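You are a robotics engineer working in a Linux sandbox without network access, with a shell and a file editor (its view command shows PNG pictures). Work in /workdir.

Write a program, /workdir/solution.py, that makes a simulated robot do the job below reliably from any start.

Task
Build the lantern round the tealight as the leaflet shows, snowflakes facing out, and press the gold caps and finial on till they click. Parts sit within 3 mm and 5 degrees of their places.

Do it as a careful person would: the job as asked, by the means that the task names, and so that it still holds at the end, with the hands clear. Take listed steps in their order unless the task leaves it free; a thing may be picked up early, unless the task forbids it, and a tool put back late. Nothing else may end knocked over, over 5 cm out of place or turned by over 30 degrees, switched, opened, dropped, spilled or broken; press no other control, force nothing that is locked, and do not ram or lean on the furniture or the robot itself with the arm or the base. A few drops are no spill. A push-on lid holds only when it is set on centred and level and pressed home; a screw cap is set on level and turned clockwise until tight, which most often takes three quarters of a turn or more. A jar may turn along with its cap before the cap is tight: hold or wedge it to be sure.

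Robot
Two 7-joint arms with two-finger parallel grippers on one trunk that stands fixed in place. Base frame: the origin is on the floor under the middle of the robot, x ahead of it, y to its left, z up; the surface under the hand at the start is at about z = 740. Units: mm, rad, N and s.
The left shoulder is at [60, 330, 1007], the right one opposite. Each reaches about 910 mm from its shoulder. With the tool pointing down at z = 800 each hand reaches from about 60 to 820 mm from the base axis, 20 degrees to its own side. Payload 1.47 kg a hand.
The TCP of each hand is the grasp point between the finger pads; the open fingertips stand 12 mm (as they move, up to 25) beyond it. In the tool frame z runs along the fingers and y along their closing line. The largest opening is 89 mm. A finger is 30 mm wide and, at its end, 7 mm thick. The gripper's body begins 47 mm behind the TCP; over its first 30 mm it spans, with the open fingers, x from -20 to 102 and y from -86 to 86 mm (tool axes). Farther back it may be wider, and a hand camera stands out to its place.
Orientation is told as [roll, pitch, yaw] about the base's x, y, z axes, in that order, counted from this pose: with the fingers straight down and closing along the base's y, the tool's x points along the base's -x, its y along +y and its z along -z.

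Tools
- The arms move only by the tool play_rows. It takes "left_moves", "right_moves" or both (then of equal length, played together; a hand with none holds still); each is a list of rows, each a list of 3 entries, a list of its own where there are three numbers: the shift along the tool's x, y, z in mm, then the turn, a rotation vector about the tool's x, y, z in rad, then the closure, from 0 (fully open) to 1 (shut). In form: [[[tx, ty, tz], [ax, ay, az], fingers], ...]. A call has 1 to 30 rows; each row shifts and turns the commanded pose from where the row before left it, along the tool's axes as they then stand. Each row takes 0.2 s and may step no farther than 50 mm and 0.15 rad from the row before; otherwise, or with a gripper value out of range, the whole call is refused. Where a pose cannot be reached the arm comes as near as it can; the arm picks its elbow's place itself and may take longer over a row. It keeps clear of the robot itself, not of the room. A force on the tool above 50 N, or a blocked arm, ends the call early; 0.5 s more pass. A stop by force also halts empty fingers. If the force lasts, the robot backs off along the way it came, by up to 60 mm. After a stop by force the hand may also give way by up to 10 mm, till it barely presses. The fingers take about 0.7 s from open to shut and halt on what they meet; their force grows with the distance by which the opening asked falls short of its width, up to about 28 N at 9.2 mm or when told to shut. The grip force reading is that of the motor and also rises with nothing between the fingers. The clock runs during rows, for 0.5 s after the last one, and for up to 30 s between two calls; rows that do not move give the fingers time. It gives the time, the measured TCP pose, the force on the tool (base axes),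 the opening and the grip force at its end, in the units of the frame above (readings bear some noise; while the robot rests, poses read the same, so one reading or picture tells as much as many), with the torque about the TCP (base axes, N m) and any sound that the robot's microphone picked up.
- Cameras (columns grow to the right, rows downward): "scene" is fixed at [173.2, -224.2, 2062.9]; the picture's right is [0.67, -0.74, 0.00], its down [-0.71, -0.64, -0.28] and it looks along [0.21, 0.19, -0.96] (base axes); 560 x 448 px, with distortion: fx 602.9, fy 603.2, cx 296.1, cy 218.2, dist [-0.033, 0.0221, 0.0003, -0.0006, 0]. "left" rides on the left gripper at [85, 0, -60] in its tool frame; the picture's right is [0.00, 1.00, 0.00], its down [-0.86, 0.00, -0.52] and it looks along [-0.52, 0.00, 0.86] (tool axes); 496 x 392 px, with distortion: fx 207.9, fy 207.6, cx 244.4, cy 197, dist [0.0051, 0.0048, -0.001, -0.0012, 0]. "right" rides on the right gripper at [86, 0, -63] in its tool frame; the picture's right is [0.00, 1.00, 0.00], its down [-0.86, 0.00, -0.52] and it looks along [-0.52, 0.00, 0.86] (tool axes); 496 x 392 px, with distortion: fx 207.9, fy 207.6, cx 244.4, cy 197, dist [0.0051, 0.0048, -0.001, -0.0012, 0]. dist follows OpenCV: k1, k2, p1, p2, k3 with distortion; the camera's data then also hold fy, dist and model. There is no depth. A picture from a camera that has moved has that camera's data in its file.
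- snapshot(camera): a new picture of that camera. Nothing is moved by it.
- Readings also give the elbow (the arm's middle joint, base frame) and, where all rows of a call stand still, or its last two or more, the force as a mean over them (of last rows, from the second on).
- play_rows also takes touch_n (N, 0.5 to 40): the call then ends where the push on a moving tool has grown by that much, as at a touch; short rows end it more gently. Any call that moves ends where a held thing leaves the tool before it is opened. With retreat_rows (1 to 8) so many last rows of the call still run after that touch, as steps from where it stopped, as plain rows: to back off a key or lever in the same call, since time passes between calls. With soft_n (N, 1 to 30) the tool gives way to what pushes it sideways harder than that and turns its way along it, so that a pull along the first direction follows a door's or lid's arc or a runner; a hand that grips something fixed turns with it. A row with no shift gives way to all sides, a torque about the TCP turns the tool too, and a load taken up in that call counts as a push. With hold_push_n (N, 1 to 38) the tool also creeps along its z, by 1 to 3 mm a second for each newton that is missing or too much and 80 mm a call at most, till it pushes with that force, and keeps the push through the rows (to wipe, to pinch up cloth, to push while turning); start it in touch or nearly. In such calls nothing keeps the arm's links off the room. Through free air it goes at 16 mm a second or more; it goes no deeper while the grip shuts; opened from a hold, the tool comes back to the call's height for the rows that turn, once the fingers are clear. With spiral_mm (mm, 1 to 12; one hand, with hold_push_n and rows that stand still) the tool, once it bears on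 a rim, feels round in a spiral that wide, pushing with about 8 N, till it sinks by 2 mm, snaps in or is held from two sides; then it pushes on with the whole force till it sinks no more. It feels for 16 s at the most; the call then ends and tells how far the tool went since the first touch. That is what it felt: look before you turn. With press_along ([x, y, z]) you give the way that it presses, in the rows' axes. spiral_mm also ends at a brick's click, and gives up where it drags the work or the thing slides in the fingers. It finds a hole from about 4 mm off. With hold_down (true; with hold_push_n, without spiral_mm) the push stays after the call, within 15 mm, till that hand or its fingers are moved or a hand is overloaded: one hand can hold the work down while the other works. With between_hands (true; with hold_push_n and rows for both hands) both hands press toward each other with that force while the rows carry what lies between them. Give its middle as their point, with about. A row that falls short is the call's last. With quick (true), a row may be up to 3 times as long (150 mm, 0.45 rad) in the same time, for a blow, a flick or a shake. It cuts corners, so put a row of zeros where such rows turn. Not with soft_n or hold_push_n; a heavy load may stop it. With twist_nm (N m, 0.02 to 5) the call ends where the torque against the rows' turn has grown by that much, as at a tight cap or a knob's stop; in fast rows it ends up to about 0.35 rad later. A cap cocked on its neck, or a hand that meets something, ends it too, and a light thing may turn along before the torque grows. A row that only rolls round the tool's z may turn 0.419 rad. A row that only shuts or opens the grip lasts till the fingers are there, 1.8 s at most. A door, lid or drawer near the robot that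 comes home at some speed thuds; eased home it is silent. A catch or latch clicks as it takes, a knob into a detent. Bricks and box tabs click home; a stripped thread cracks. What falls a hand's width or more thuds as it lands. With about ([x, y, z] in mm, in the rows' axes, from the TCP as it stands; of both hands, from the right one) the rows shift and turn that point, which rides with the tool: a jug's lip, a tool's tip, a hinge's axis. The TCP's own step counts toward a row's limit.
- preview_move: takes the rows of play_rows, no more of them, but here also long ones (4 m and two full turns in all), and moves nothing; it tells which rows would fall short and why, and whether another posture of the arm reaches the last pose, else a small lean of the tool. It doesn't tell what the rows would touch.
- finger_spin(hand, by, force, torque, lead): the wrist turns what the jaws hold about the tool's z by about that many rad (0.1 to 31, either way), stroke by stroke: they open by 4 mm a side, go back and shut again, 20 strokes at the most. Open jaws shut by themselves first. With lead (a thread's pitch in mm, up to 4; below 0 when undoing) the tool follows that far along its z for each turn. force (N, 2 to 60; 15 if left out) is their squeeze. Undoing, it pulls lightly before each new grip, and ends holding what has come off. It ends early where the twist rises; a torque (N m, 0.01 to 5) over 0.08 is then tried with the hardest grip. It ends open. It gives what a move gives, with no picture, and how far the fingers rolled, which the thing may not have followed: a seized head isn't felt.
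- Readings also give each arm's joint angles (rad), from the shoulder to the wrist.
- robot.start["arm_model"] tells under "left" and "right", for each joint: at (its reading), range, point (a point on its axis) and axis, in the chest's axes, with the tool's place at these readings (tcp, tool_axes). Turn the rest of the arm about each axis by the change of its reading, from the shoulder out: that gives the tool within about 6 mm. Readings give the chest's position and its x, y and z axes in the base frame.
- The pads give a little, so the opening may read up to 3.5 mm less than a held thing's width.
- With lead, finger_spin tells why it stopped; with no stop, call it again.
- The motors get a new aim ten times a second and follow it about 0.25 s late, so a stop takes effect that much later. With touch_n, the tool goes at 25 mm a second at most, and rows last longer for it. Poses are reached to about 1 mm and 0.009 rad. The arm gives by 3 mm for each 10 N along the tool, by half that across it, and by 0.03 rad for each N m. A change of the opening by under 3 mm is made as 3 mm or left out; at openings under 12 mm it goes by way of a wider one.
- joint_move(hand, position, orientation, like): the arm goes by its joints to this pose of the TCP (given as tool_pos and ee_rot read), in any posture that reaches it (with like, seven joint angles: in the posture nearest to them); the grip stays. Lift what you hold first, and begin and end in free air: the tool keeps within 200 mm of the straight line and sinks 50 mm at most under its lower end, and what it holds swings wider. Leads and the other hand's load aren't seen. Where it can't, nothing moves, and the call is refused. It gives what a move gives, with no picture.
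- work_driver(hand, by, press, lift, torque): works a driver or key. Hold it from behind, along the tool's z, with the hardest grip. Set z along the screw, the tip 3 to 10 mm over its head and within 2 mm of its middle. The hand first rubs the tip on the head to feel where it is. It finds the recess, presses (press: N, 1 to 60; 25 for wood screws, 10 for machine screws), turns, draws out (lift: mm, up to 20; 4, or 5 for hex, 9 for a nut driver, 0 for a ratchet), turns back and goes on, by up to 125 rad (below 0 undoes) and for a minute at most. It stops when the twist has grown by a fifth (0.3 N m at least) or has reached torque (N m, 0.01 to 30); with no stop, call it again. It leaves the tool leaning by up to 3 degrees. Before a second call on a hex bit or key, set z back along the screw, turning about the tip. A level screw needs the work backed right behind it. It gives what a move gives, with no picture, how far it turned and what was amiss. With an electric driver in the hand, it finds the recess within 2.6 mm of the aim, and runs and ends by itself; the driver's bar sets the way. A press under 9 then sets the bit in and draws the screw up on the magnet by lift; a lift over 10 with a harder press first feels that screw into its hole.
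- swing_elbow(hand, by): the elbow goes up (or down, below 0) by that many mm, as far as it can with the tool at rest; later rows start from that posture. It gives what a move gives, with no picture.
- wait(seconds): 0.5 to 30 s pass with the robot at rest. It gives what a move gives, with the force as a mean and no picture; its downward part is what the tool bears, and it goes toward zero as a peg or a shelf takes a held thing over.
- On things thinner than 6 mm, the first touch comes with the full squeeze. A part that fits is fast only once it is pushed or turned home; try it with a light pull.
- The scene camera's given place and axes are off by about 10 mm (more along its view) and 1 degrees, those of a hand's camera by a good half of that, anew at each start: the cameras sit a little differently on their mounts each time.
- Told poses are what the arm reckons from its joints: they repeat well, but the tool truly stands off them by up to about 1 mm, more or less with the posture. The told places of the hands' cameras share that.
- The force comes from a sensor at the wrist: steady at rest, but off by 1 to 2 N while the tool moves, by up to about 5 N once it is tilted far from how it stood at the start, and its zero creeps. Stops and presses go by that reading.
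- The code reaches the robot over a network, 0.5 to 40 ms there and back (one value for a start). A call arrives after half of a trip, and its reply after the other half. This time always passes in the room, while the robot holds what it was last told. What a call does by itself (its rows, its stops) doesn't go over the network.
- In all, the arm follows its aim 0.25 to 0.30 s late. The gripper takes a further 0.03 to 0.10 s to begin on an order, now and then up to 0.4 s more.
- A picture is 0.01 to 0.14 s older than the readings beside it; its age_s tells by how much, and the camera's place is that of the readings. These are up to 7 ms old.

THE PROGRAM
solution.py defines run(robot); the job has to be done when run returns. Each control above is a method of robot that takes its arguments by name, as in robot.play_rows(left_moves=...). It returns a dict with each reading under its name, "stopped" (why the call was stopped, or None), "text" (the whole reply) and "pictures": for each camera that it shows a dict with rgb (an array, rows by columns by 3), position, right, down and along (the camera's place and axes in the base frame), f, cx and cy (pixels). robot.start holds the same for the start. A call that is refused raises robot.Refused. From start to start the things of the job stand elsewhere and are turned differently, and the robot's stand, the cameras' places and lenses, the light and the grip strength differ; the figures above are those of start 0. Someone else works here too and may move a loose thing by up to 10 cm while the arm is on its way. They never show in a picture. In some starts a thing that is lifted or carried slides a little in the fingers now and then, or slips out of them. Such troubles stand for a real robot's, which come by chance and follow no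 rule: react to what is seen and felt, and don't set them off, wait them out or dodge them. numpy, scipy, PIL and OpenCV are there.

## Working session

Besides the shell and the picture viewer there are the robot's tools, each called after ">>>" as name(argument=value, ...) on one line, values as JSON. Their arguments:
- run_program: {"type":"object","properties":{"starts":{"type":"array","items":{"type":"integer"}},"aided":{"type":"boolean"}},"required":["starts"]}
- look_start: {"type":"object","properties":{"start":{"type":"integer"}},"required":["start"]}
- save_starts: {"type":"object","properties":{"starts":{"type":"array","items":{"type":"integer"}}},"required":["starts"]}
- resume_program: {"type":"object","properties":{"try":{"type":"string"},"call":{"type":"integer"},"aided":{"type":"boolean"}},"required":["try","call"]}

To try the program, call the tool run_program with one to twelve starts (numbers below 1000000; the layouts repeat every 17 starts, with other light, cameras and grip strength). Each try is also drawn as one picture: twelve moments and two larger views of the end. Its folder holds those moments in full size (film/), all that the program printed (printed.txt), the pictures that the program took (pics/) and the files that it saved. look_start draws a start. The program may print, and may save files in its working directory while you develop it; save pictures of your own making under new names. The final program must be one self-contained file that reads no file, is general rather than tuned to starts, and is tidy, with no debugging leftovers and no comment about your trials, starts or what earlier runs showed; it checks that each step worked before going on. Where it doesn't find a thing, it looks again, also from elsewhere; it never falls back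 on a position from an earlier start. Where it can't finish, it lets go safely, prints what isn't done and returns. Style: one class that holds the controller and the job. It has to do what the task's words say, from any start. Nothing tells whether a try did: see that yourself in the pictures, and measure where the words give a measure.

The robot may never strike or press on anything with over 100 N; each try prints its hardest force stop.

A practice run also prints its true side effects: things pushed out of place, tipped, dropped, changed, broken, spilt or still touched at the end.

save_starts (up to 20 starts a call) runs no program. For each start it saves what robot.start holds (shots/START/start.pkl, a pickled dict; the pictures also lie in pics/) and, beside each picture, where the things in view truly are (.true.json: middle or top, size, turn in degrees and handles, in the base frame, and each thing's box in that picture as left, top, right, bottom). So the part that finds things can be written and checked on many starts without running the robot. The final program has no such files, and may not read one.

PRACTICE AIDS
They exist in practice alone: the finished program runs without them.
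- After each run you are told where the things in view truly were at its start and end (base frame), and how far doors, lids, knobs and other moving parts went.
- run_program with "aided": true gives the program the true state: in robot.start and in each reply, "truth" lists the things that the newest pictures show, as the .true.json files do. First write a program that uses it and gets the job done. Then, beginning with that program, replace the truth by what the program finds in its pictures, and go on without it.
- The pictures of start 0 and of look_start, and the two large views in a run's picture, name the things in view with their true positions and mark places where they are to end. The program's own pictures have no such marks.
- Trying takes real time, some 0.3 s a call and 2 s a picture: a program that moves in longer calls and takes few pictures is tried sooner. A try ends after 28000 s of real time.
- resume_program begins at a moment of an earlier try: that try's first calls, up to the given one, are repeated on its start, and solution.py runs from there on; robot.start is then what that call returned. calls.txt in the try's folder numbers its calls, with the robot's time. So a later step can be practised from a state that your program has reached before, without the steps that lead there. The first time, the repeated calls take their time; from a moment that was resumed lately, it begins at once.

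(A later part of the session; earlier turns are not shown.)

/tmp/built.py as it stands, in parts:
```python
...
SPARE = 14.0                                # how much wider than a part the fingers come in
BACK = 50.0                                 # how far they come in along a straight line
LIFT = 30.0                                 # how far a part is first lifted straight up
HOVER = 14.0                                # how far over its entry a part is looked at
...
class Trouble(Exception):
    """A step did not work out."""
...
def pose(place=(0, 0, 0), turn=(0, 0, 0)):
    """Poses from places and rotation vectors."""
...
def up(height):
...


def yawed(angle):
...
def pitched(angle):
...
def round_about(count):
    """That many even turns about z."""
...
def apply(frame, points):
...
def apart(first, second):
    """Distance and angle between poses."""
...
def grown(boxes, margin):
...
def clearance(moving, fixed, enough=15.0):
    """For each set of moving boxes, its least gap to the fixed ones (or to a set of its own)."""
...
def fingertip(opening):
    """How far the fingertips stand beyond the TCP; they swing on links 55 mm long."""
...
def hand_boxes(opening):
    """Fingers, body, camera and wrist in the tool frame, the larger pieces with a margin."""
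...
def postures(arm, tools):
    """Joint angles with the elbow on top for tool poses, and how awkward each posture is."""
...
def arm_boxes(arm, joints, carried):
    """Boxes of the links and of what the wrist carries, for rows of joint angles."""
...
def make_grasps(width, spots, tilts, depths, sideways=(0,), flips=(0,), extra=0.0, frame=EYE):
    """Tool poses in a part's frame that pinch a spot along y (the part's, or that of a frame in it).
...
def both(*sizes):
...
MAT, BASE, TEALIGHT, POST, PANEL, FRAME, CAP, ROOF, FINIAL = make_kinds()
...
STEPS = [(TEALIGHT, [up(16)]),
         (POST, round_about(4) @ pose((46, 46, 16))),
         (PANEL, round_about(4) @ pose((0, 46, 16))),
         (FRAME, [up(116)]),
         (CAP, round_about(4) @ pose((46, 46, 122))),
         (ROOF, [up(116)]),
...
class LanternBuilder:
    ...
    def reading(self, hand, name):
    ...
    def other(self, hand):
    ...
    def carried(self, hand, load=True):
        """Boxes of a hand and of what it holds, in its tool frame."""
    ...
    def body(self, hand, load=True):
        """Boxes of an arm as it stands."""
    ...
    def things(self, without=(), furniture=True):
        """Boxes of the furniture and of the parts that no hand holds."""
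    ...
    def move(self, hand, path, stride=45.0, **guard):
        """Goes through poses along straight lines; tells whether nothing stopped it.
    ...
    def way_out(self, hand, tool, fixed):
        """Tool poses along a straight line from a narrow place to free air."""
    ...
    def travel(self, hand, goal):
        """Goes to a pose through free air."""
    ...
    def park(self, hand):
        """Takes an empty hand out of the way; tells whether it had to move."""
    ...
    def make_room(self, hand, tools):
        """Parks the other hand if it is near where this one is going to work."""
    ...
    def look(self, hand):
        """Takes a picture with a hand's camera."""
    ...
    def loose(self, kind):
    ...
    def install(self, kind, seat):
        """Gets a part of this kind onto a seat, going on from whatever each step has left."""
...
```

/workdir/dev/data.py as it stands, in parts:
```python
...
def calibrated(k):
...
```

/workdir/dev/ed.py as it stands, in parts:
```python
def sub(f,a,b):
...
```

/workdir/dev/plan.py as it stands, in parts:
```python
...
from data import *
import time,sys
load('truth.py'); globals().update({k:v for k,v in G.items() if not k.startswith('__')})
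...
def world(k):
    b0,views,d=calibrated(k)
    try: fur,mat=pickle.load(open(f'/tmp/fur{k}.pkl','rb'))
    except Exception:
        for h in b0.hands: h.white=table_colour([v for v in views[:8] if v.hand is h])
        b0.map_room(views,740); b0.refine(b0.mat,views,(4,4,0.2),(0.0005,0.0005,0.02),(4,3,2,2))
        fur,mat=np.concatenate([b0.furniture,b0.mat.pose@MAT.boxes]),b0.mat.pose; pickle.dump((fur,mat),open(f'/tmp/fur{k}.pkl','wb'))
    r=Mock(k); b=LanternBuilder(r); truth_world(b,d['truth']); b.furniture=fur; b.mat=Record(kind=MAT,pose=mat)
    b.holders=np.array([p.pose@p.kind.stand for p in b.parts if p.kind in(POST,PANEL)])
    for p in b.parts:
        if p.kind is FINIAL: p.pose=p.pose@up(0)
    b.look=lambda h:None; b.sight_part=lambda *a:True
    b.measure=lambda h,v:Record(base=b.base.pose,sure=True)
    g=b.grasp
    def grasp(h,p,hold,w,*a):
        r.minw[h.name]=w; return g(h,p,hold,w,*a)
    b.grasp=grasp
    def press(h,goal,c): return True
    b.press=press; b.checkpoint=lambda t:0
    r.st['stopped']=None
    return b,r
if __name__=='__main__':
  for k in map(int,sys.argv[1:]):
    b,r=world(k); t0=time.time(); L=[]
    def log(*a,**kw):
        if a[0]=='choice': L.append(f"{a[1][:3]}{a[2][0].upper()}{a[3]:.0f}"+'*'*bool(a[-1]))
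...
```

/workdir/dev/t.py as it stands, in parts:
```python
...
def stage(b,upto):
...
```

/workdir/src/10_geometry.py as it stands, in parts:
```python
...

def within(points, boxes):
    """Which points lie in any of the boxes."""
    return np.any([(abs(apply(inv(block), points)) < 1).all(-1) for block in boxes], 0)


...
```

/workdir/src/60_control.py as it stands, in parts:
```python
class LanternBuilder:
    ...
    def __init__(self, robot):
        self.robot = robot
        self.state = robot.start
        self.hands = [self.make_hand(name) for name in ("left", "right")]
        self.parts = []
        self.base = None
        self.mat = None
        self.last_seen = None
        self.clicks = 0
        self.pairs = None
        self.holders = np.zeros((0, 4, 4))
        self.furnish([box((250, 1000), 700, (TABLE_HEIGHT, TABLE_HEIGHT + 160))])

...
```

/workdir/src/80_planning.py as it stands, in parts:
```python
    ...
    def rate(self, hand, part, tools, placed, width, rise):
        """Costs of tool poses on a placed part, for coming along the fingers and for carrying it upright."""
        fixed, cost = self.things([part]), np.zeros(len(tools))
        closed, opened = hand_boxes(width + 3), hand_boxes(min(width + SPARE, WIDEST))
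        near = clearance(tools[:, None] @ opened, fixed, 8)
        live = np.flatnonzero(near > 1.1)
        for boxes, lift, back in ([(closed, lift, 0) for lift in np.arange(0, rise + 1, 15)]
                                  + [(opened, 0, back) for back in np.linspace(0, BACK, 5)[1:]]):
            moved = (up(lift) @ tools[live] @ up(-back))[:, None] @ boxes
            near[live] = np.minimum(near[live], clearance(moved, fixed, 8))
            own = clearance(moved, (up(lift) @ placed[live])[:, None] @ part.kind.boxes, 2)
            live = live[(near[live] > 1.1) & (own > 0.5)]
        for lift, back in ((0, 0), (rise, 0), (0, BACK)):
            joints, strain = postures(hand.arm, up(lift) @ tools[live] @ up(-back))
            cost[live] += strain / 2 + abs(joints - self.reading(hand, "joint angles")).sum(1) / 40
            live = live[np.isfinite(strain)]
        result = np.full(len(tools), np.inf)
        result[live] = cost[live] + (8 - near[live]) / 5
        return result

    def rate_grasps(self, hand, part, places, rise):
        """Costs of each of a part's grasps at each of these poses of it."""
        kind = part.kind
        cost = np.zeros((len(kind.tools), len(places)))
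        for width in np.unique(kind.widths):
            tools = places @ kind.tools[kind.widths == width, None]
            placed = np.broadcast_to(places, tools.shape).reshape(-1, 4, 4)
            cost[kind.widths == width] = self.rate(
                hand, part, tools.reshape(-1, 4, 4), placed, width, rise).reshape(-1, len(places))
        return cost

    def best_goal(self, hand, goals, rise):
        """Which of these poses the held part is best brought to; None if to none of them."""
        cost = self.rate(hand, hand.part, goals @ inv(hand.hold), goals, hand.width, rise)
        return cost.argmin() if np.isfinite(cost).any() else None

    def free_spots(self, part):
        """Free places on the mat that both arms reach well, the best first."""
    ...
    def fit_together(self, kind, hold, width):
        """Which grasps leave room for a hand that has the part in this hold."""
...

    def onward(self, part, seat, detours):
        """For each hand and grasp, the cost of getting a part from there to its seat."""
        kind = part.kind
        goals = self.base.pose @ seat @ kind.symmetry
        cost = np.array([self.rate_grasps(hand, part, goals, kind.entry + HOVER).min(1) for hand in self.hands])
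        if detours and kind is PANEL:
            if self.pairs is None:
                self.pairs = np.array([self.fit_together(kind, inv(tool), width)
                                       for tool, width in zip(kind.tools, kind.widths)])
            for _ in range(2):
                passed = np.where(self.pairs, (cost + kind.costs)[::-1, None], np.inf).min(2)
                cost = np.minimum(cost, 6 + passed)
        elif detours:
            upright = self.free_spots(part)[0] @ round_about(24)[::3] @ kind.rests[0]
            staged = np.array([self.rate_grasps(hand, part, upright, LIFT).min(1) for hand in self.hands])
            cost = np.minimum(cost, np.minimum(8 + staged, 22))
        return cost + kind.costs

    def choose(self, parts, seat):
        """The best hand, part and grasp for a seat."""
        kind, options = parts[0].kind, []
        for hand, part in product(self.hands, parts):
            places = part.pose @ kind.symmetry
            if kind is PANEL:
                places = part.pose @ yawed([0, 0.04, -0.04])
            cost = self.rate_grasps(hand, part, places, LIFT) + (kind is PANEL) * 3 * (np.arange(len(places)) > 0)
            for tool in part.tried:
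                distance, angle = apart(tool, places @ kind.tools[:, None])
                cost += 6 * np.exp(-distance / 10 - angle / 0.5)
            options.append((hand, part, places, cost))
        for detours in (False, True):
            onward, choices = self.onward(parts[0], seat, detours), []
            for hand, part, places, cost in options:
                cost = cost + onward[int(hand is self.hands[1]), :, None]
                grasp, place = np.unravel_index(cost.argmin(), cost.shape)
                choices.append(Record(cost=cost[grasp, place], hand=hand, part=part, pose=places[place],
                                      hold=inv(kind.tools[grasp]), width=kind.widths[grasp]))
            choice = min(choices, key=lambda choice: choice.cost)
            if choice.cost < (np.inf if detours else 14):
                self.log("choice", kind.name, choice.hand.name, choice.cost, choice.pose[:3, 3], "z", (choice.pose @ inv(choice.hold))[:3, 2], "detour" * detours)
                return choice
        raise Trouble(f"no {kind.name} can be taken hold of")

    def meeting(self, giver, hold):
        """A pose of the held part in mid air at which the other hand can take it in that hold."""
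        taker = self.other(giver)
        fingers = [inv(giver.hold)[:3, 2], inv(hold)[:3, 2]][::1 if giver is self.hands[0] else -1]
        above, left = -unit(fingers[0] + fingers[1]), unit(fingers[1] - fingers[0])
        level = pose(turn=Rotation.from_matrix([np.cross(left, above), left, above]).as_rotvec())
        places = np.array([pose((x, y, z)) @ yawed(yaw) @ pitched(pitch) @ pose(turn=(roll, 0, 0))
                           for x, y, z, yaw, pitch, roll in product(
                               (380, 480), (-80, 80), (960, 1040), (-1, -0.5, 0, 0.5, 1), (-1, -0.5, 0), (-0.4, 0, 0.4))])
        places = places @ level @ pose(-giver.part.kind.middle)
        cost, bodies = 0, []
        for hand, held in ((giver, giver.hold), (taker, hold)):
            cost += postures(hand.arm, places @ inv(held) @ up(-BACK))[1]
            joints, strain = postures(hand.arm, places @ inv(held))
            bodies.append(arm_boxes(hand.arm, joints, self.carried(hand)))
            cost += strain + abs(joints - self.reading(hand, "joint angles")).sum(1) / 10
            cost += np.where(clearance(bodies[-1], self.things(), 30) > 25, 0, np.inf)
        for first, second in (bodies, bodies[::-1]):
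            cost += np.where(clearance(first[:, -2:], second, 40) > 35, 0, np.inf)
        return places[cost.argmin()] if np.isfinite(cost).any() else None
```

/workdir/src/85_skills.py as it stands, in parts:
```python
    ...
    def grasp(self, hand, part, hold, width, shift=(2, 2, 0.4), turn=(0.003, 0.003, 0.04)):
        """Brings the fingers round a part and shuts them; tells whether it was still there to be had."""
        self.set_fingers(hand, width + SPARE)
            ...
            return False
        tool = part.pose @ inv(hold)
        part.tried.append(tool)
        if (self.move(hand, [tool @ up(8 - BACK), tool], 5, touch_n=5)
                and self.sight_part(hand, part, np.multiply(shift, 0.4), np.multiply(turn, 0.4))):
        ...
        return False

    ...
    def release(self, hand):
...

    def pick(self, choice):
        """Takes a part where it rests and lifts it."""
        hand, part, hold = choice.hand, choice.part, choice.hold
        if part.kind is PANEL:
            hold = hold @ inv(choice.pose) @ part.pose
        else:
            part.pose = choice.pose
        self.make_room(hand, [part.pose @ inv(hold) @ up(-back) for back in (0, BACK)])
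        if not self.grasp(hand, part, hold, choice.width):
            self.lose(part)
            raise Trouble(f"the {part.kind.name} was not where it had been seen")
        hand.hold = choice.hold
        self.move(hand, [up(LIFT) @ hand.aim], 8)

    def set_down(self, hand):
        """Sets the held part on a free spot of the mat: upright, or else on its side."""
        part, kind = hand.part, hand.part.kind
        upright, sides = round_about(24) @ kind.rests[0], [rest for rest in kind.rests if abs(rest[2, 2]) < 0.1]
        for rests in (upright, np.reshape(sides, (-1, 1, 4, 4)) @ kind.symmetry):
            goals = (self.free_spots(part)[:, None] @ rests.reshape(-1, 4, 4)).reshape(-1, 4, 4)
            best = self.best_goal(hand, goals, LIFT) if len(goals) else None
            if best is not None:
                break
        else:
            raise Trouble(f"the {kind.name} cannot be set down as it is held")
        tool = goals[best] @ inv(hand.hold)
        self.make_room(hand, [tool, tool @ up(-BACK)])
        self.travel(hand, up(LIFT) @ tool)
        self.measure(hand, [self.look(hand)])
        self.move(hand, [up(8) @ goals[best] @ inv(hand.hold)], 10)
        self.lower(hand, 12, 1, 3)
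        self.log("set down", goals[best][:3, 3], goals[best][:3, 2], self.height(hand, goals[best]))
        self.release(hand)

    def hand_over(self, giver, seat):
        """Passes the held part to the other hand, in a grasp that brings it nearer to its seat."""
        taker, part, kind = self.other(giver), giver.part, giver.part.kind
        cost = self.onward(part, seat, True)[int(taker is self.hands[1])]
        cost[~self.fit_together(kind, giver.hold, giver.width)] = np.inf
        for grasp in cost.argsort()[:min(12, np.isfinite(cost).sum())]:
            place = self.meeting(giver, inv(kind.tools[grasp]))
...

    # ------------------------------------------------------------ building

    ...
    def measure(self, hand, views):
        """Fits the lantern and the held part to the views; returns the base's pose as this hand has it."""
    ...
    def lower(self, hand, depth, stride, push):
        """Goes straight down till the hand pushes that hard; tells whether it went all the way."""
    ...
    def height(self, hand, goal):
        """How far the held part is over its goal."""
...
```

```bash
cd /workdir/dev; cat ed.py truth.py; cat > e1.py <<'E'
from ed import sub
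sub('80','''        """Costs of each of a part's grasps at each of these poses of it."""
        kind = part.kind
        cost = np.zeros((len(kind.tools), len(places)))
        for width in np.unique(kind.widths):
            tools = places @ kind.tools[kind.widths == width, None]
            placed = np.broadcast_to(places, tools.shape).reshape(-1, 4, 4)
            cost[kind.widths == width] = self.rate(
                hand, part, tools.reshape(-1, 4, 4), placed, width, rise).reshape(-1, len(places))
        return cost

    def best_goal(self, hand, goals, rise):
        """Which of these poses the held part is best brought to; None if to none of them."""
        cost = self.rate(hand, hand.part, goals @ inv(hand.hold), goals, hand.width, rise)
''','''        """Costs of each of a part's grasps at each of these poses of it."""
        tools = places @ part.kind.tools[:, None]
        places, cost = np.broadcast_to(places, tools.shape), np.zeros(tools.shape[:2])
        for width in np.unique(part.kind.widths):
            alike = np.broadcast_to(part.kind.widths[:, None] == width, cost.shape)
            cost[alike] = self.rate(hand, part, tools[alike], places[alike], width, rise)
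        return cost

    def best_goal(self, hand, goals, rise, extra=0.0):
        """Which of these poses the held part is best brought to; None if to none of them."""
        cost = extra + self.rate(hand, hand.part, goals @ inv(hand.hold), goals, hand.width, rise)
''')
sub('80','''        near = clearance(tools[:, None] @ opened, fixed, 8)
        live = np.flatnonzero(near > 1.1)
''','''        near = lowest(tools[:, None] @ opened) - self.mat.pose[2, 3]
        near[near > 1.1] = clearance(tools[near > 1.1, None] @ opened, fixed, 8)
        live = np.flatnonzero(near > 1.1)
''')
sub('10','''def within(points''','''def lowest(boxes):
    """The height of the lowest corner in each set of boxes."""
    return (boxes[..., 2, 3] - abs(boxes[..., 2, :3]).sum(-1)).min(-1)


def within(points''')
s=open('/workdir/src/80_planning.py').read()
a=s.index('    def onward('); b=s.index('    def meeting(')
s=s[:a]+'''    def onward(self, part, seat, detours):
        """For each hand and grasp, the cost of getting a part from there to its seat."""
        kind = part.kind
        goals = self.base.pose @ seat @ kind.symmetry
        cost = np.array([self.rate_grasps(hand, part, goals, kind.entry + HOVER).min(1) for hand in self.hands])
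        if detours and kind is not PANEL:
            upright = self.free_spots(part)[0] @ round_about(8) @ kind.rests[0]
            staged = np.array([self.rate_grasps(hand, part, upright, LIFT).min(1) for hand in self.hands])
            cost = np.minimum(cost, np.minimum(8 + staged, 30))
        if detours and kind in (POST, PANEL):
            pairs = np.array([self.fit_together(kind, inv(grasp.tool), grasp.width) for grasp in kind.grasps])
            for _ in range(3):
                cost = np.minimum(cost, 9 + np.where(pairs, (cost + kind.costs)[::-1, None], np.inf).min(2))
        return cost + kind.costs

    def choose(self, parts, seat):
        """The best hand, part and grasp for a seat.

        A panel gives in its holder, so the fingers may come at it a little askew.
        """
        kind, options = parts[0].kind, []
        shifts, extra = kind.symmetry[None], 0
        if kind is PANEL:
            skews = np.array([0] + both(0.06, 0.12))
            tips = kind.tools[:, None] @ up(fingertip(2) - 10)
            shifts, extra = tips @ pose(turn=np.outer(skews, (1, 0, 0))) @ inv(tips), 40 * abs(skews)
        shifts = np.broadcast_to(shifts, (len(kind.tools),) + shifts.shape[1:])
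        for hand, part in product(self.hands, parts):
            cost = self.rate_grasps(hand, part, part.pose @ shifts, LIFT) + extra
            for tool in part.tried:
                distance, angle = apart(tool, part.pose @ shifts @ kind.tools[:, None])
                cost += 8 * np.exp(-distance / 30 - angle / 0.5)
            options.append((hand, part, cost))
        for detours in (False, True):
            onward, choices = self.onward(parts[0], seat, detours), []
            for hand, part, cost in options:
                cost = cost + onward[int(hand is self.hands[1]), :, None]
                grasp, shift = np.unravel_index(cost.argmin(), cost.shape)
                choices.append(Record(cost=cost[grasp, shift], hand=hand, part=part, shift=shifts[grasp, shift],
                                      hold=inv(kind.tools[grasp]), width=kind.widths[grasp]))
            choice = min(choices, key=lambda choice: choice.cost)
            if choice.cost < (np.inf if detours else 12):
                self.log("choice", kind.name, choice.hand.name, choice.cost, choice.part.pose[:3, 3], "z", (choice.part.pose @ choice.shift @ inv(choice.hold))[:3, 2], "detour" * detours)
                return choice
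        raise Trouble(f"no {kind.name} can be taken hold of")

'''+s[b:]
open('/workdir/src/80_planning.py','w').write(s)
s=open('/workdir/src/85_skills.py').read()
a=s.index('    def pick('); b=s.index('    # ------------------------------------------------------------ building')
s=s[:a]+'''    def pick(self, choice):
        """Takes a part where it rests and lifts it."""
        hand, part = choice.hand, choice.part
        hold = choice.hold @ inv(choice.shift)
        tool = part.pose @ inv(hold)
        part.tried.append(tool)
        self.make_room(hand, [tool, tool @ up(-BACK)])
        if not self.grasp(hand, part, hold, choice.width):
            self.lose(part)
            raise Trouble(f"the {part.kind.name} was not where it had been seen")
        hand.hold = choice.hold
        self.move(hand, [up(LIFT) @ hand.aim], 8)

    def set_down(self, hand, tilts):
        """Sets the held part on a free spot of the mat, tilted by one of these angles; tells whether it could.

        A part that is let go of tilted finds its own rest, and has to be looked for.
        """
        part, kind = hand.part, hand.part.kind
        turns = (round_about(12)[:, None, None] @ pitched(tilts)[:, None] @ kind.symmetry).reshape(-1, 4, 4)
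        foot = (turns[:, 2, :3] @ kind.shape.points.T).min(1)
        fingers = np.concatenate([hand_boxes(hand.width + more) for more in (3, SPARE)])
        gap = np.maximum(0, foot + 1.2 - lowest((turns @ inv(hand.hold))[:, None] @ fingers))
        cost = np.where(gap < 15 * np.any(tilts) + 0.01, gap / 2 + 3 * np.arccos(turns[:, 2, 2].clip(-1, 1)), np.inf)
        spots = self.free_spots(part)
        goals = (spots[:, None] @ up(gap - foot) @ turns).reshape(-1, 4, 4)
        best = self.best_goal(hand, goals, LIFT, np.tile(cost, len(spots)))
        if best is None:
            return False
        tool = goals[best] @ inv(hand.hold)
        self.make_room(hand, [tool, tool @ up(-BACK)])
        self.travel(hand, up(LIFT) @ tool)
        self.measure(hand, [self.look(hand)])
        self.move(hand, [up(10) @ goals[best] @ inv(hand.hold)], 10)
        self.lower(hand, 13, 1, 3)
        self.log("set down", goals[best][:3, 3], goals[best][:3, 2], self.height(hand, goals[best]))
        self.release(hand)
        part.pose = goals[best]
        if part.pose[2, 2] < 0.999:
            self.lose(part)
        return True

    def hand_over(self, giver, seat):
        """Passes the held part to the other hand, in a grasp that brings it nearer to its seat."""
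        taker, part, kind = self.other(giver), giver.part, giver.part.kind
        if kind not in (POST, PANEL):
            return False
        cost = self.onward(part, seat, True)[int(taker is self.hands[1])]
        cost[~self.fit_together(kind, giver.hold, giver.width)] = np.inf
        for grasp in cost.argsort()[:min(12, np.isfinite(cost).sum())]:
            place = self.meeting(giver, inv(kind.tools[grasp]))
            if place is not None:
                break
        else:
            return False
        self.log("hand over", giver.name, cost[grasp], place[:3, 3], place[:3, 2])
        self.make_room(giver, [place @ inv(giver.hold)])
        self.travel(giver, place @ inv(giver.hold))
        self.measure(giver, [self.look(giver)])
        part.pose = self.tool(giver) @ giver.hold
        if not self.grasp(taker, part, inv(kind.tools[grasp]), kind.widths[grasp], 1.5, 0.015):
            raise Trouble(f"the {taker.name} hand missed the {kind.name}")
        self.release(giver)
        return True

'''+s[b:]
open('/workdir/src/85_skills.py','w').write(s)
sub('85','''        part.tried.append(tool)
        if (self.move''','''        if (self.move''')
sub('85','''                if kind is PANEL:
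                    self.hand_over(hand, seat)
                else:
                    self.set_down(hand)
''','''                if not ((kind is not PANEL and self.set_down(hand, [0])) or self.hand_over(hand, seat)
                        or self.set_down(hand, np.radians([15, 30, 90, 105]))):
                    raise Trouble(f"the {kind.name} cannot be set down as it is held")
''')
sub('60','''        self.pairs = None
''','')
E
python e1.py; python - <<'E'
import re
s=open('/workdir/dev/plan.py').read()
s=s.replace("    r.st['stopped']=None\n","""    r.st['stopped']=None
    def lose(p):
        t=p.pose; tilt=np.arccos(np.clip(t[2,2],-1,1)); hd=np.arctan2(t[1,2],t[0,2])
        p.pose=pose((*t[:2,3],748))@(p.kind.rests[0] if tilt<0.7 else yawed(hd)@up(p.kind.widths[0]/2)@pitched(np.pi/2)@up(-p.kind.middle[2]))
    b.lose=lose
""")
s=s.replace("import time,sys","import time,sys,warnings\nwarnings.simplefilter('ignore')")
open('/workdir/dev/plan.py','w').write(s)
E
(python plan.py 1 9 11 0 2 6 15 8 > /tmp/p1.txt 2>&1 &); python plan.py 3 5 4 10 14 12 > /tmp/p2.txt 2>&1; cut -c1-420 /tmp/p1.txt /tmp/p2.txt
```

```text
def sub(f,a,b):
    import glob
    f=f if '/' in f else glob.glob(f'/workdir/src/{f}*')[0]
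    s=open(f).read(); assert s.count(a)==1,(f,a,s.count(a)); open(f,'w').write(s.replace(a,b))

KINDS={'battery tealight':TEALIGHT,'grooved post':POST,'snowflake panel':PANEL,'crown frame':FRAME,'lantern roof':ROOF,'corner cap':CAP,'pointed finial':FINIAL}
HEIGHT={'tealight':34,'post':100,'panel':100,'crown frame':6,'roof':53,'cap':16,'finial':28}
def truth_parts(things):
    parts=[]
    for t in things:
        k=KINDS.get(t['name'])
        if k is None: continue
        yaw=np.radians(t['yaw'])+(np.pi if k is PANEL else 0); tilt=np.radians(t['tilt']) if t['tilt']>20 else 0
        T=pose(t['centre'])@yawed(yaw)@pitched(tilt)@up(-HEIGHT[k.name]/2)
        if not tilt and k is not FRAME: T[2,3]=t['foot_top_z'][0]
        parts.append(Record(kind=k,pose=T,seat=None,tried=[]))
    return parts
def truth_world(b,things):
    b.parts=truth_parts(things)
    posts=[p for p in b.parts if p.kind is POST]
    roof=[p for p in b.parts if p.kind is ROOF]
    c=np.array([posts[0].pose[0,3]+155,max(p.pose[1,3] for p in posts)-300]) if len(posts)==4 else roof[0].pose[:2,3]+(-45,290)
    b.base=Record(kind=BASE,pose=pose((*c,748)),seat=EYE); b.parts.append(b.base)
    B=b.base.pose
    b.furniture=np.concatenate([b.furniture,[B@box((-207,125),(-337,339),(-8,0)),B@pose((165,0,-8))@pitched(0.52)@box((0,100),400,(0,310))]])
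    b.holders=np.array([p.pose@box(30,6,(0,12)) for p in b.parts if p.kind is PANEL])
1 teaR2 posR1 posR1 posR0 posR0 panR26* handover handover panR3 panR30* handover handover panL6 croR1 capR4 capR4 capR2 capR2 rooR1 [no finial can be taken hold of] FAILED t420 cpu147
9 teaR3 posR1 posR1 posR0 posR0 panR26* handover handover panL2 panL38* handover handover handover panL7 croR1 capR4 capR4 capR3 [no cap can be taken hold of] FAILED t402 cpu137
3 teaL2 posL0 posR1 posR0 posR0 panR0 panR0 panL1 panL0 croR1 capR3 capR3 capL4 [no clear way for the left arm] capL4 [no clear way for the left arm] capL4 [no clear way for the left arm] capR4 capL5 [no clear way for the left arm] capR7 rooR0 [no finial can be taken hold of] FAILED t364 cpu98
5 teaL1 posL0 posR1 posR0 posR0 panR0 panL1 panL0 panL0 croR1 capL3 [no clear way for the left arm] FAILED t277 cpu20
4 teaR2 posR0 posR0 posR0 posR0 panR0 panR1 panL2 panL1 croR1 capR2 capR3 capR3 capR5 rooR0 [no finial can be taken hold of] FAILED t354 cpu81
10 teaL2 posL1 posL1 posL0 posL0 panL1 panL1 panL1 panL0 croR1 capL4 capL4 capL2 capR2 rooR1 [no finial can be taken hold of] FAILED t355 cpu81
14 teaL11* setdown teaL1 posL0 posL0 posR1 posR0 panR1 panR0 panL1 panL0 croR1 capL3 capL2 capL3 capL4 rooR1 finL35* setdown finL7 [no clear way for the left arm] FAILED t414 cpu49
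12 teaL2 posL0 posR1 posR0 posL1 panL1 panL0 panL1 panL1 croR1 capL3 capR3 capR3 capR3 rooR0 finL8 t391 cpu24
```

```bash
cd /workdir/dev; cat > t2.py <<'E'
from t import *
np.set_printoptions(precision=2)
for k in range(17):
    b,r=world(k); stage(b,FINIAL); b.log=lambda *a,**k:0
    f=b.loose(FINIAL)[0]; M=inv(b.mat.pose)@f.pose
    t=[x for x in calibrated(k)[2]['truth'] if 'finial' in x['name']][0]
    print(k,'foot',f.pose[:3,3],'in mat',M[:3,3],'axis',f.pose[:3,2],t['tilt'],t['foot_top_z'],[np.isfinite(b.rate_grasps(h,f,f.pose@FINIAL.symmetry,LIFT).min(1)).sum() for h in b.hands])
E
python t2.py 2>&1 | cut -c1-250; cat /tmp/p1.txt | cut -c1-400
```

```text
0 foot [ 439.97 -311.62  758.  ] in mat [ -80.35 -291.74   18.01] axis [0.79 0.62 0.  ] 90 [748.0, 768.0] [np.int64(0), np.int64(53)]
1 foot [ 661.16 -258.79  758.  ] in mat [ -9.37 -89.61  18.29] axis [-0.94  0.34  0.  ] 90 [748.0, 768.0] [np.int64(0), np.int64(0)]
2 foot [ 709.03 -350.84  753.33] in mat [ 188.7  -231.2    13.46] axis [ 0.85  0.42 -0.31] 108 [731.0, 766.0] [np.int64(0), np.int64(17)]
3 foot [614.52 -45.38 758.  ] in mat [144.48  74.67  18.39] axis [-0.97 -0.26  0.  ] 90 [748.0, 768.0] [np.int64(0), np.int64(0)]
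4 foot [ 510.46 -469.14  749.76] in mat [ -59.78 -349.09   10.22] axis [-0.96 -0.28  0.02] 89 [737.0, 763.0] [np.int64(0), np.int64(0)]
5 foot [ 476.53 -228.64  758.  ] in mat [ -43.61 -158.18   18.23] axis [ 0.89 -0.45  0.  ] 90 [748.0, 768.0] [np.int64(44), np.int64(70)]
6 foot [ 414.79 -111.16  758.  ] in mat [-155.    -40.98   18.  ] axis [-0.34  0.94  0.  ] 90 [748.0, 768.0] [np.int64(32), np.int64(68)]
7 foot [ 519.37 -112.6   758.  ] in mat [-100.19  -42.88   18.27] axis [-0.67 -0.74  0.  ] 90 [748.0, 768.0] [np.int64(40), np.int64(9)]
8 foot [719.11 -55.47 758.  ] in mat [149.14  13.88  17.88] axis [0.92 0.39 0.  ] 90 [748.0, 768.0] [np.int64(0), np.int64(0)]
9 foot [ 635.77 -275.33  758.  ] in mat [ -34.27 -156.29   18.43] axis [0.59 0.81 0.  ] 90 [748.0, 768.0] [np.int64(0), np.int64(30)]
10 foot [781.85 -71.36 758.  ] in mat [ 162.05 -101.68   18.41] axis [ 0.22 -0.97  0.  ] 90 [745.0, 770.0] [np.int64(0), np.int64(0)]
11 foot [ 574.07 -446.54  753.33] in mat [ -95.49 -376.94   13.43] axis [-0.93  0.18 -0.31] 108 [732.0, 766.0] [np.int64(0), np.int64(19)]
12 foot [ 397.57 -258.82  758.  ] in mat [-172.17 -238.88   18.3 ] axis [ 0.6 -0.8  0. ] 90 [748.0, 768.0] [np.int64(34), np.int64(74)]
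13 foot [ 476.99 -295.51  758.  ] in mat [-142.85 -175.15   18.  ] axis [-1.   -0.03  0.  ] 90 [748.0, 768.0] [np.int64(16), np.int64(20)]
14 foot [ 289.86 -330.55  753.33] in mat [-180.84 -260.     13.57] axis [-0.92 -0.25 -0.31] 108 [733.0, 765.0] [np.int64(14), np.int64(0)]
15 foot [ 667.45 -397.24  758.  ] in mat [ 146.22 -278.19   17.89] axis [0.68 0.73 0.  ] 90 [748.0, 768.0] [np.int64(0), np.int64(60)]
16 foot [452.54  20.86 758.  ] in mat [-167.32   -9.21   18.09] axis [ 0.96 -0.28  0.  ] 90 [748.0, 768.0] [np.int64(26), np.int64(55)]
1 teaR2 posR1 posR1 posR0 posR0 panR26* handover handover panR3 panR30* handover handover panL6 croR1 capR4 capR4 capR2 capR2 rooR1 [no finial can be taken hold of] FAILED t420 cpu147
9 teaR3 posR1 posR1 posR0 posR0 panR26* handover handover panL2 panL38* handover handover handover panL7 croR1 capR4 capR4 capR3 [no cap can be taken hold of] FAILED t402 cpu137
```

```bash
cd /workdir/dev; cat > e1.py <<'E'
from ed import sub
sub('40','''        grasps=make_grasps(20, [(0, 0, 9)], [0] + both(15, 30, 60, 70, 80, 90, 100, 110), [7, 5],
                           [0] + both(5, 9)))''','''        grasps=make_grasps(20, [(0, 0, 9)], [0] + both(15, 30, 60, 70, 80, 90, 100, 110), [7, 5, 3],
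                           [0] + both(5, 9)) + endwise(28, [5.5, 3.5]))''')
sub('40','''[5.5, 4], [0] + both(5, 10))
        + make_grasps(16, [(0, 0, 0)], [0], [5.5, 3, 1.5], [0] + both(6, 11), flips=(0, 1), extra=2,
                      frame=up(8) @ pose(turn=(np.pi / 2, 0, 0))))''','''[5.5, 4], [0] + both(5, 10)) + endwise(16, [5.5, 3, 1.5]))''')
sub('40','''def probes(''','''def endwise(length, depths):
    """Grasps of a round part by its two ends."""
    return make_grasps(length, [(0, 0, 0)], [0], depths, [0] + both(5, 10), (0, 1), 2,
                       up(length / 2) @ pose(turn=(np.pi / 2, 0, 0)))


def probes(''')
E
python e1.py; cat > t2.py <<'E'
from t import *
np.set_printoptions(precision=2)
for k in range(17):
    b,r=world(k); b.log=lambda *a,**k:0
    gold=b.loose(FINIAL)+b.loose(CAP)
    def cnt(f):
        c=np.array([b.rate_grasps(h,f,f.pose@f.kind.symmetry,LIFT).min(1) for h in b.hands]); e=abs(f.kind.tools[:,2,1])>0.9
        return f"{np.isfinite(c[:,~e]).sum()}+{np.isfinite(c[:,e]).sum()}"
    a=[cnt(f) for f in gold]; stage(b,CAP); c=[cnt(f) for f in gold]
    print(k,*[f"{f.kind.name[0]}{'L' if f.pose[2,2]<.9 else 'U'} {x}>{y} |" for f,x,y in zip(gold,a,c)],flush=True)
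E
python t2.py > /tmp/o.txt 2>&1 &
cat > t3.py <<'E'
from t import *
np.set_printoptions(precision=2)
b,r=world(5); b.log=lambda *a,**k:0
ro=b.route
def route(h,g):
    try: return ro(h,g)
    except Trouble as e:
        fixed=np.concatenate([b.things(),grown(b.body(b.other(h)),10)])
        print(e,'from',h.aim[:3,3],h.aim[:3,2],'to',g[:3,3],g[:3,2],b.reading(h,'joint angles'),postures(h.arm,g[None]),len(b.way_out(h,h.aim,fixed)),len(b.way_out(h,g,fixed)),'other',b.other(h).aim[:3,3])
        for T in (h.aim,g):
            B=arm_boxes(h.arm,postures(h.arm,T[None])[0],b.carried(h))[0]; print(np.array([clearance(x[None,None],fixed)[0] for x in B]))
        raise
b.route=route
stage(b,CAP)
for h in b.hands: b.park(h)
try: b.install(CAP,STEPS[4][1][0])
except Trouble as e: print(e)
E
python t3.py 2>&1 | head -12| cut -c1-600; wait; cat /tmp/o.txt
```

```text
no clear way for the left arm from [ 435.   -155.    806.99] [ 0.  0. -1.] to [606.   -24.   922.99] [ 0.  0. -1.] [ 0.91  0.66  0.    1.58  0.    0.9  -0.57] (array([[ 0.58,  0.68,  0.  ,  1.21,  0.  ,  1.26, -0.47]]), array([0.])) 1 1 other [ 290. -440. 1090.]
[10.71 15.   15.   15.   15.   15.   15.   15.   15.   15.   15.   10.01 13.99 15.   15.   15.   15.   15.   15.   15.   15.  ]
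[15. 15. 15. 15. 15. 15. 15. 15. 15. 15. 15. 15. 15. 15. 15. 15. 15. 15. 14. 15. 15.]
no clear way for the left arm from [ 435.   -155.    806.99] [ 0.  0. -1.] to [606.   -24.   922.99] [ 0.  0. -1.] [ 0.91  0.66  0.    1.58  0.    0.9  -0.57] (array([[ 0.58,  0.68,  0.  ,  1.21,  0.  ,  1.26, -0.47]]), array([0.])) 1 1 other [ 290. -440. 1090.]
[10.71 15.   15.   15.   15.   15.   15.   15.   15.   15.   15.   10.01 13.99 15.   15.   15.   15.   15.   15.   15.   15.  ]
[15. 15. 15. 15. 15. 15. 15. 15. 15. 15. 15. 15. 15. 15. 15. 15. 15. 15. 14. 15. 15.]
no clear way for the left arm from [ 435.   -155.    806.99] [ 0.  0. -1.] to [606.   -24.   922.99] [ 0.  0. -1.] [ 0.91  0.66  0.    1.58  0.    0.9  -0.57] (array([[ 0.58,  0.68,  0.  ,  1.21,  0.  ,  1.26, -0.47]]), array([0.])) 1 1 other [ 290. -440. 1090.]
[10.71 15.   15.   15.   15.   15.   15.   15.   15.   15.   15.   10.01 13.99 15.   15.   15.   15.   15.   15.   15.   15.  ]
[15. 15. 15. 15. 15. 15. 15. 15. 15. 15. 15. 15. 15. 15. 15. 15. 15. 15. 14. 15. 15.]
no clear way for the left arm from [ 435.   -155.    806.99] [ 0.  0. -1.] to [606.   -24.   922.99] [ 0.  0. -1.] [ 0.91  0.66  0.    1.58  0.    0.9  -0.57] (array([[ 0.58,  0.68,  0.  ,  1.21,  0.  ,  1.26, -0.47]]), array([0.])) 1 1 other [ 290. -440. 1090.]
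[10.71 15.   15.   15.   15.   15.   15.   15.   15.   15.   15.   10.01 13.99 15.   15.   15.   15.   15.   15.   15.   15.  ]
[15. 15. 15. 15. 15. 15. 15. 15. 15. 15. 15. 15. 15. 15. 15. 15. 15. 15. 14. 15. 15.]
0 fL 93+27>97+27 | cU 42+0>42+0 | cU 0+0>0+0 | cL 0+5>0+5 | cU 46+0>46+0 |
1 fL 0+9>0+7 | cU 24+0>24+0 | cU 24+0>24+0 | cU 30+0>30+0 | cU 24+0>24+0 |
2 fL 32+0>32+0 | cL 0+36>0+52 | cU 31+0>31+0 | cU 34+0>34+0 | cU 30+0>30+0 |
3 fL 0+0>4+6 | cU 23+0>49+0 | cU 50+0>50+0 | cU 48+0>48+0 | cU 30+0>30+0 |
4 fL 6+7>6+7 | cU 32+0>32+0 | cU 51+0>22+0 | cU 24+0>26+0 | cU 32+0>32+0 |
5 fL 186+31>188+27 | cU 44+0>48+0 | cU 46+0>46+0 | cU 36+0>36+0 | cU 36+0>36+0 |
6 fL 165+27>174+30 | cL 0+22>0+22 | cU 22+0>22+0 | cU 32+0>32+0 | cU 31+0>31+0 |
7 fL 83+18>92+30 | cU 48+0>48+0 | cU 48+0>48+0 | cU 32+0>15+0 | cU 34+0>34+0 |
8 fL 0+0>0+0 | cU 0+0>0+0 | cU 48+0>48+0 | cU 4+0>4+0 | cU 31+0>31+0 |
9 fL 106+24>49+24 | cU 40+0>40+0 | cU 30+0>30+0 | cU 0+0>0+0 | cU 26+0>26+0 |
10 fL 0+9>3+6 | cU 56+0>56+0 | cU 34+0>34+0 | cU 52+0>52+0 | cU 44+0>44+0 |
11 fL 35+0>35+0 | cU 28+0>28+0 | cL 0+46>0+46 | cU 38+0>38+0 | cU 28+0>28+0 |
12 fL 182+40>182+40 | cU 2+0>52+0 | cU 52+0>52+0 | cU 44+0>44+0 | cU 36+0>36+0 |
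13 fL 78+34>78+34 | cU 32+0>32+0 | cU 32+0>32+0 | cU 28+0>27+0 | cU 28+0>28+0 |
14 fL 35+0>35+0 | cU 46+0>46+0 | cU 46+0>46+0 | cU 47+0>47+0 | cU 35+0>35+0 |
15 fL 72+18>72+18 | cL 0+28>0+28 | cU 38+0>38+0 | cU 60+0>60+0 | cU 30+0>30+0 |
16 fL 156+40>142+40 | cU 48+0>48+0 | cU 28+0>28+0 | cU 10+0>14+0 | cU 42+0>42+0 |
```

```bash
cd /workdir/dev; cat > e1.py <<'E'
from ed import sub
sub('60','''            line = line[:(gaps > 10).argmax() + 1]
            if (gaps[len(line) - 1] > 10 and''','''            line = line[:(gaps > 13).argmax() + 1]
            if (gaps[len(line) - 1] > 13 and''')
E
python e1.py; cat > t2.py <<'E'
from t import *
np.set_printoptions(precision=1)
def why(b,f,n=4):
    fixed=b.things([f]); names=['table','standL','standR','leaflet']+['fur']*(len(b.furniture)-5)+['MAT']+['holder']*len(b.holders)+[p.kind.name for p in b.parts if p is not f for _ in p.kind.boxes]
    rows=[]
    for h in b.hands:
        for g in f.kind.grasps:
            T=f.pose@f.kind.symmetry@g.tool
            B=np.concatenate([hand_boxes(g.width+SPARE),hand_boxes(g.width+3)])
            ok=lowest(T[:,None]@B)>740; T=T[ok]
            if not len(T): continue
            c=clearance(T[:,None]@B,fixed,8); st=postures(h.arm,T)[1]
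            rows+=[(ci,si,h.name,t,B,g.width) for ci,si,t in zip(c,st,T)]
    for reach in (True,False):
      for c,s,hn,T,B,w in sorted([r for r in rows if np.isfinite(r[1]) or not reach],key=lambda r:-r[0])[:n if reach else 1]:
        gp=[(clearance((T@x)[None,None],y[None])[0],i%(len(B)//2),names[j]) for i,x in enumerate(B) for j,y in enumerate(fixed) if norm(y[:3,3]-T[:3,3])<600]
        print(f'  {c:.1f} strain {s:.1f}',hn,w,'z',T[:3,2],'x',T[:3,0],[(round(float(a),1),i,n) for a,i,n in sorted(gp)[:3]])
for k,kind,i,st in ((0,CAP,1,1),(8,FINIAL,0,0),(8,CAP,0,1),(9,CAP,2,1)):
    b,r=world(k); b.log=lambda *a,**k:0
    f=b.loose(kind)[i]
    if st: stage(b,CAP)
    L=b.furniture[3]; foot=apply(L,np.array([-1,0,-1.]))
    print(k,kind.name,f.pose[:3,3],'base',b.base.pose[:3,3],'mat far edge',b.mat.pose[0,3]+170,'leaflet box foot',foot); why(b,f,3)
E
python t2.py 2>&1 | cut -c1-250; python - <<'E'
import cv2,numpy as np
a=[cv2.resize(cv2.imread(f'/workdir/shots/{k}/pics/000_scene.png')[120:400,220:560],None,fx=1.5,fy=1.5,interpolation=cv2.INTER_CUBIC) for k in (0,8,9)]
cv2.imwrite('/workdir/pics/a.png',np.hstack(a))
E
```

```text
0 cap [ 698. -123.  740.] base [560. -20. 748.] mat far edge 690.2003896706971 leaflet box foot [722.4  42.8 742.5]
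  -2.7 strain 1.4 right 16 z [ 0.3 -0.  -1. ] x [-1.   0.2 -0.3] [(-2.7, 16, 'crown frame'), (-2.7, 16, 'crown frame'), (-1.1, 1, 'MAT')]
  -2.7 strain 1.4 right 16 z [ 0.3 -0.  -1. ] x [-1.   0.2 -0.3] [(-2.7, 16, 'crown frame'), (-2.7, 16, 'crown frame'), (-1.1, 1, 'MAT')]
  -3.7 strain 1.3 right 16 z [ 0.  0. -1.] x [-1.   0.2  0. ] [(-3.7, 15, 'crown frame'), (-3.7, 15, 'crown frame'), (-3.7, 15, 'crown frame')]
  0.9 strain inf left 16 z [ 0.  0. -1.] x [-1.  -0.1  0. ] [(0.9, 6, 'MAT'), (1.3, 6, 'MAT'), (2.9, 7, 'MAT')]
8 finial [719.1 -55.5 758. ] base [610. -70. 748.] mat far edge 739.97950317824 leaflet box foot [758.3  63.  742.5]
  -1.5 strain 0.6 left 28 z [ 0.1 -0.2 -1. ] x [ 0.4 -0.9  0.3] [(-1.5, 11, 'base'), (-1.5, 11, 'base'), (-1.5, 12, 'base')]
  -1.5 strain 1.3 left 28 z [ 0.1 -0.2 -1. ] x [ 0.4 -0.9  0.3] [(-1.5, 11, 'base'), (-1.5, 11, 'base'), (-1.5, 12, 'base')]
  -1.5 strain 0.6 left 28 z [ 0.1 -0.2 -1. ] x [ 0.4 -0.9  0.3] [(-1.5, 11, 'base'), (-1.5, 11, 'base'), (-1.5, 12, 'base')]
  6.5 strain inf left 28 z [ 0. -0. -1.] x [ 0.4 -0.9  0. ] [(6.5, 7, 'MAT'), (6.6, 2, 'MAT'), (6.6, 0, 'leaflet')]
8 cap [750. -89. 740.] base [610. -70. 748.] mat far edge 739.97950317824 leaflet box foot [758.3  63.  742.5]
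  -4.1 strain 2.6 right 16 z [ 0.  0. -1.] x [-0.5 -0.9  0. ] [(-4.1, 7, 'MAT'), (-3.8, 7, 'MAT'), (-2.9, 0, 'leaflet')]
  -4.1 strain 2.9 right 16 z [ 0.  0. -1.] x [-0.7 -0.7  0. ] [(-4.1, 7, 'MAT'), (-3.8, 7, 'MAT'), (-2.1, 6, 'MAT')]
  -5.6 strain 2.6 right 16 z [ 0.  0. -1.] x [-0.5 -0.9  0. ] [(-5.6, 7, 'MAT'), (-5.3, 7, 'MAT'), (-3.6, 6, 'MAT')]
  -4.1 strain inf left 16 z [ 0.  0. -1.] x [-0.7 -0.7  0. ] [(-4.1, 7, 'MAT'), (-3.8, 7, 'MAT'), (-2.1, 6, 'MAT')]
9 cap [ 810. -134.  748.] base [ 710. -120.  748.] mat far edge 839.5901869171289 leaflet box foot [860.9  15.7 742.5]
  -21.8 strain 0.2 right 16 z [ 0.3  0.8 -0.5] x [0.2 0.5 0.9] [(-21.8, 11, 'post'), (-21.8, 11, 'post'), (-21.1, 5, 'post')]
  -23.1 strain 0.2 right 16 z [ 0.3  0.8 -0.5] x [0.2 0.5 0.9] [(-23.1, 11, 'post'), (-23.1, 11, 'post'), (-22.0, 0, 'post')]
  -24.0 strain 1.4 right 16 z [ 0.3 -0.  -1. ] x [ 1.  -0.1  0.3] [(-24.0, 14, 'crown frame'), (-24.0, 14, 'crown frame'), (-19.8, 12, 'crown frame')]
  0.7 strain inf left 16 z [-0.2  0.9 -0.5] x [-0.1  0.5  0.9] [(0.7, 11, 'post'), (0.7, 11, 'post'), (1.0, 5, 'post')]
```

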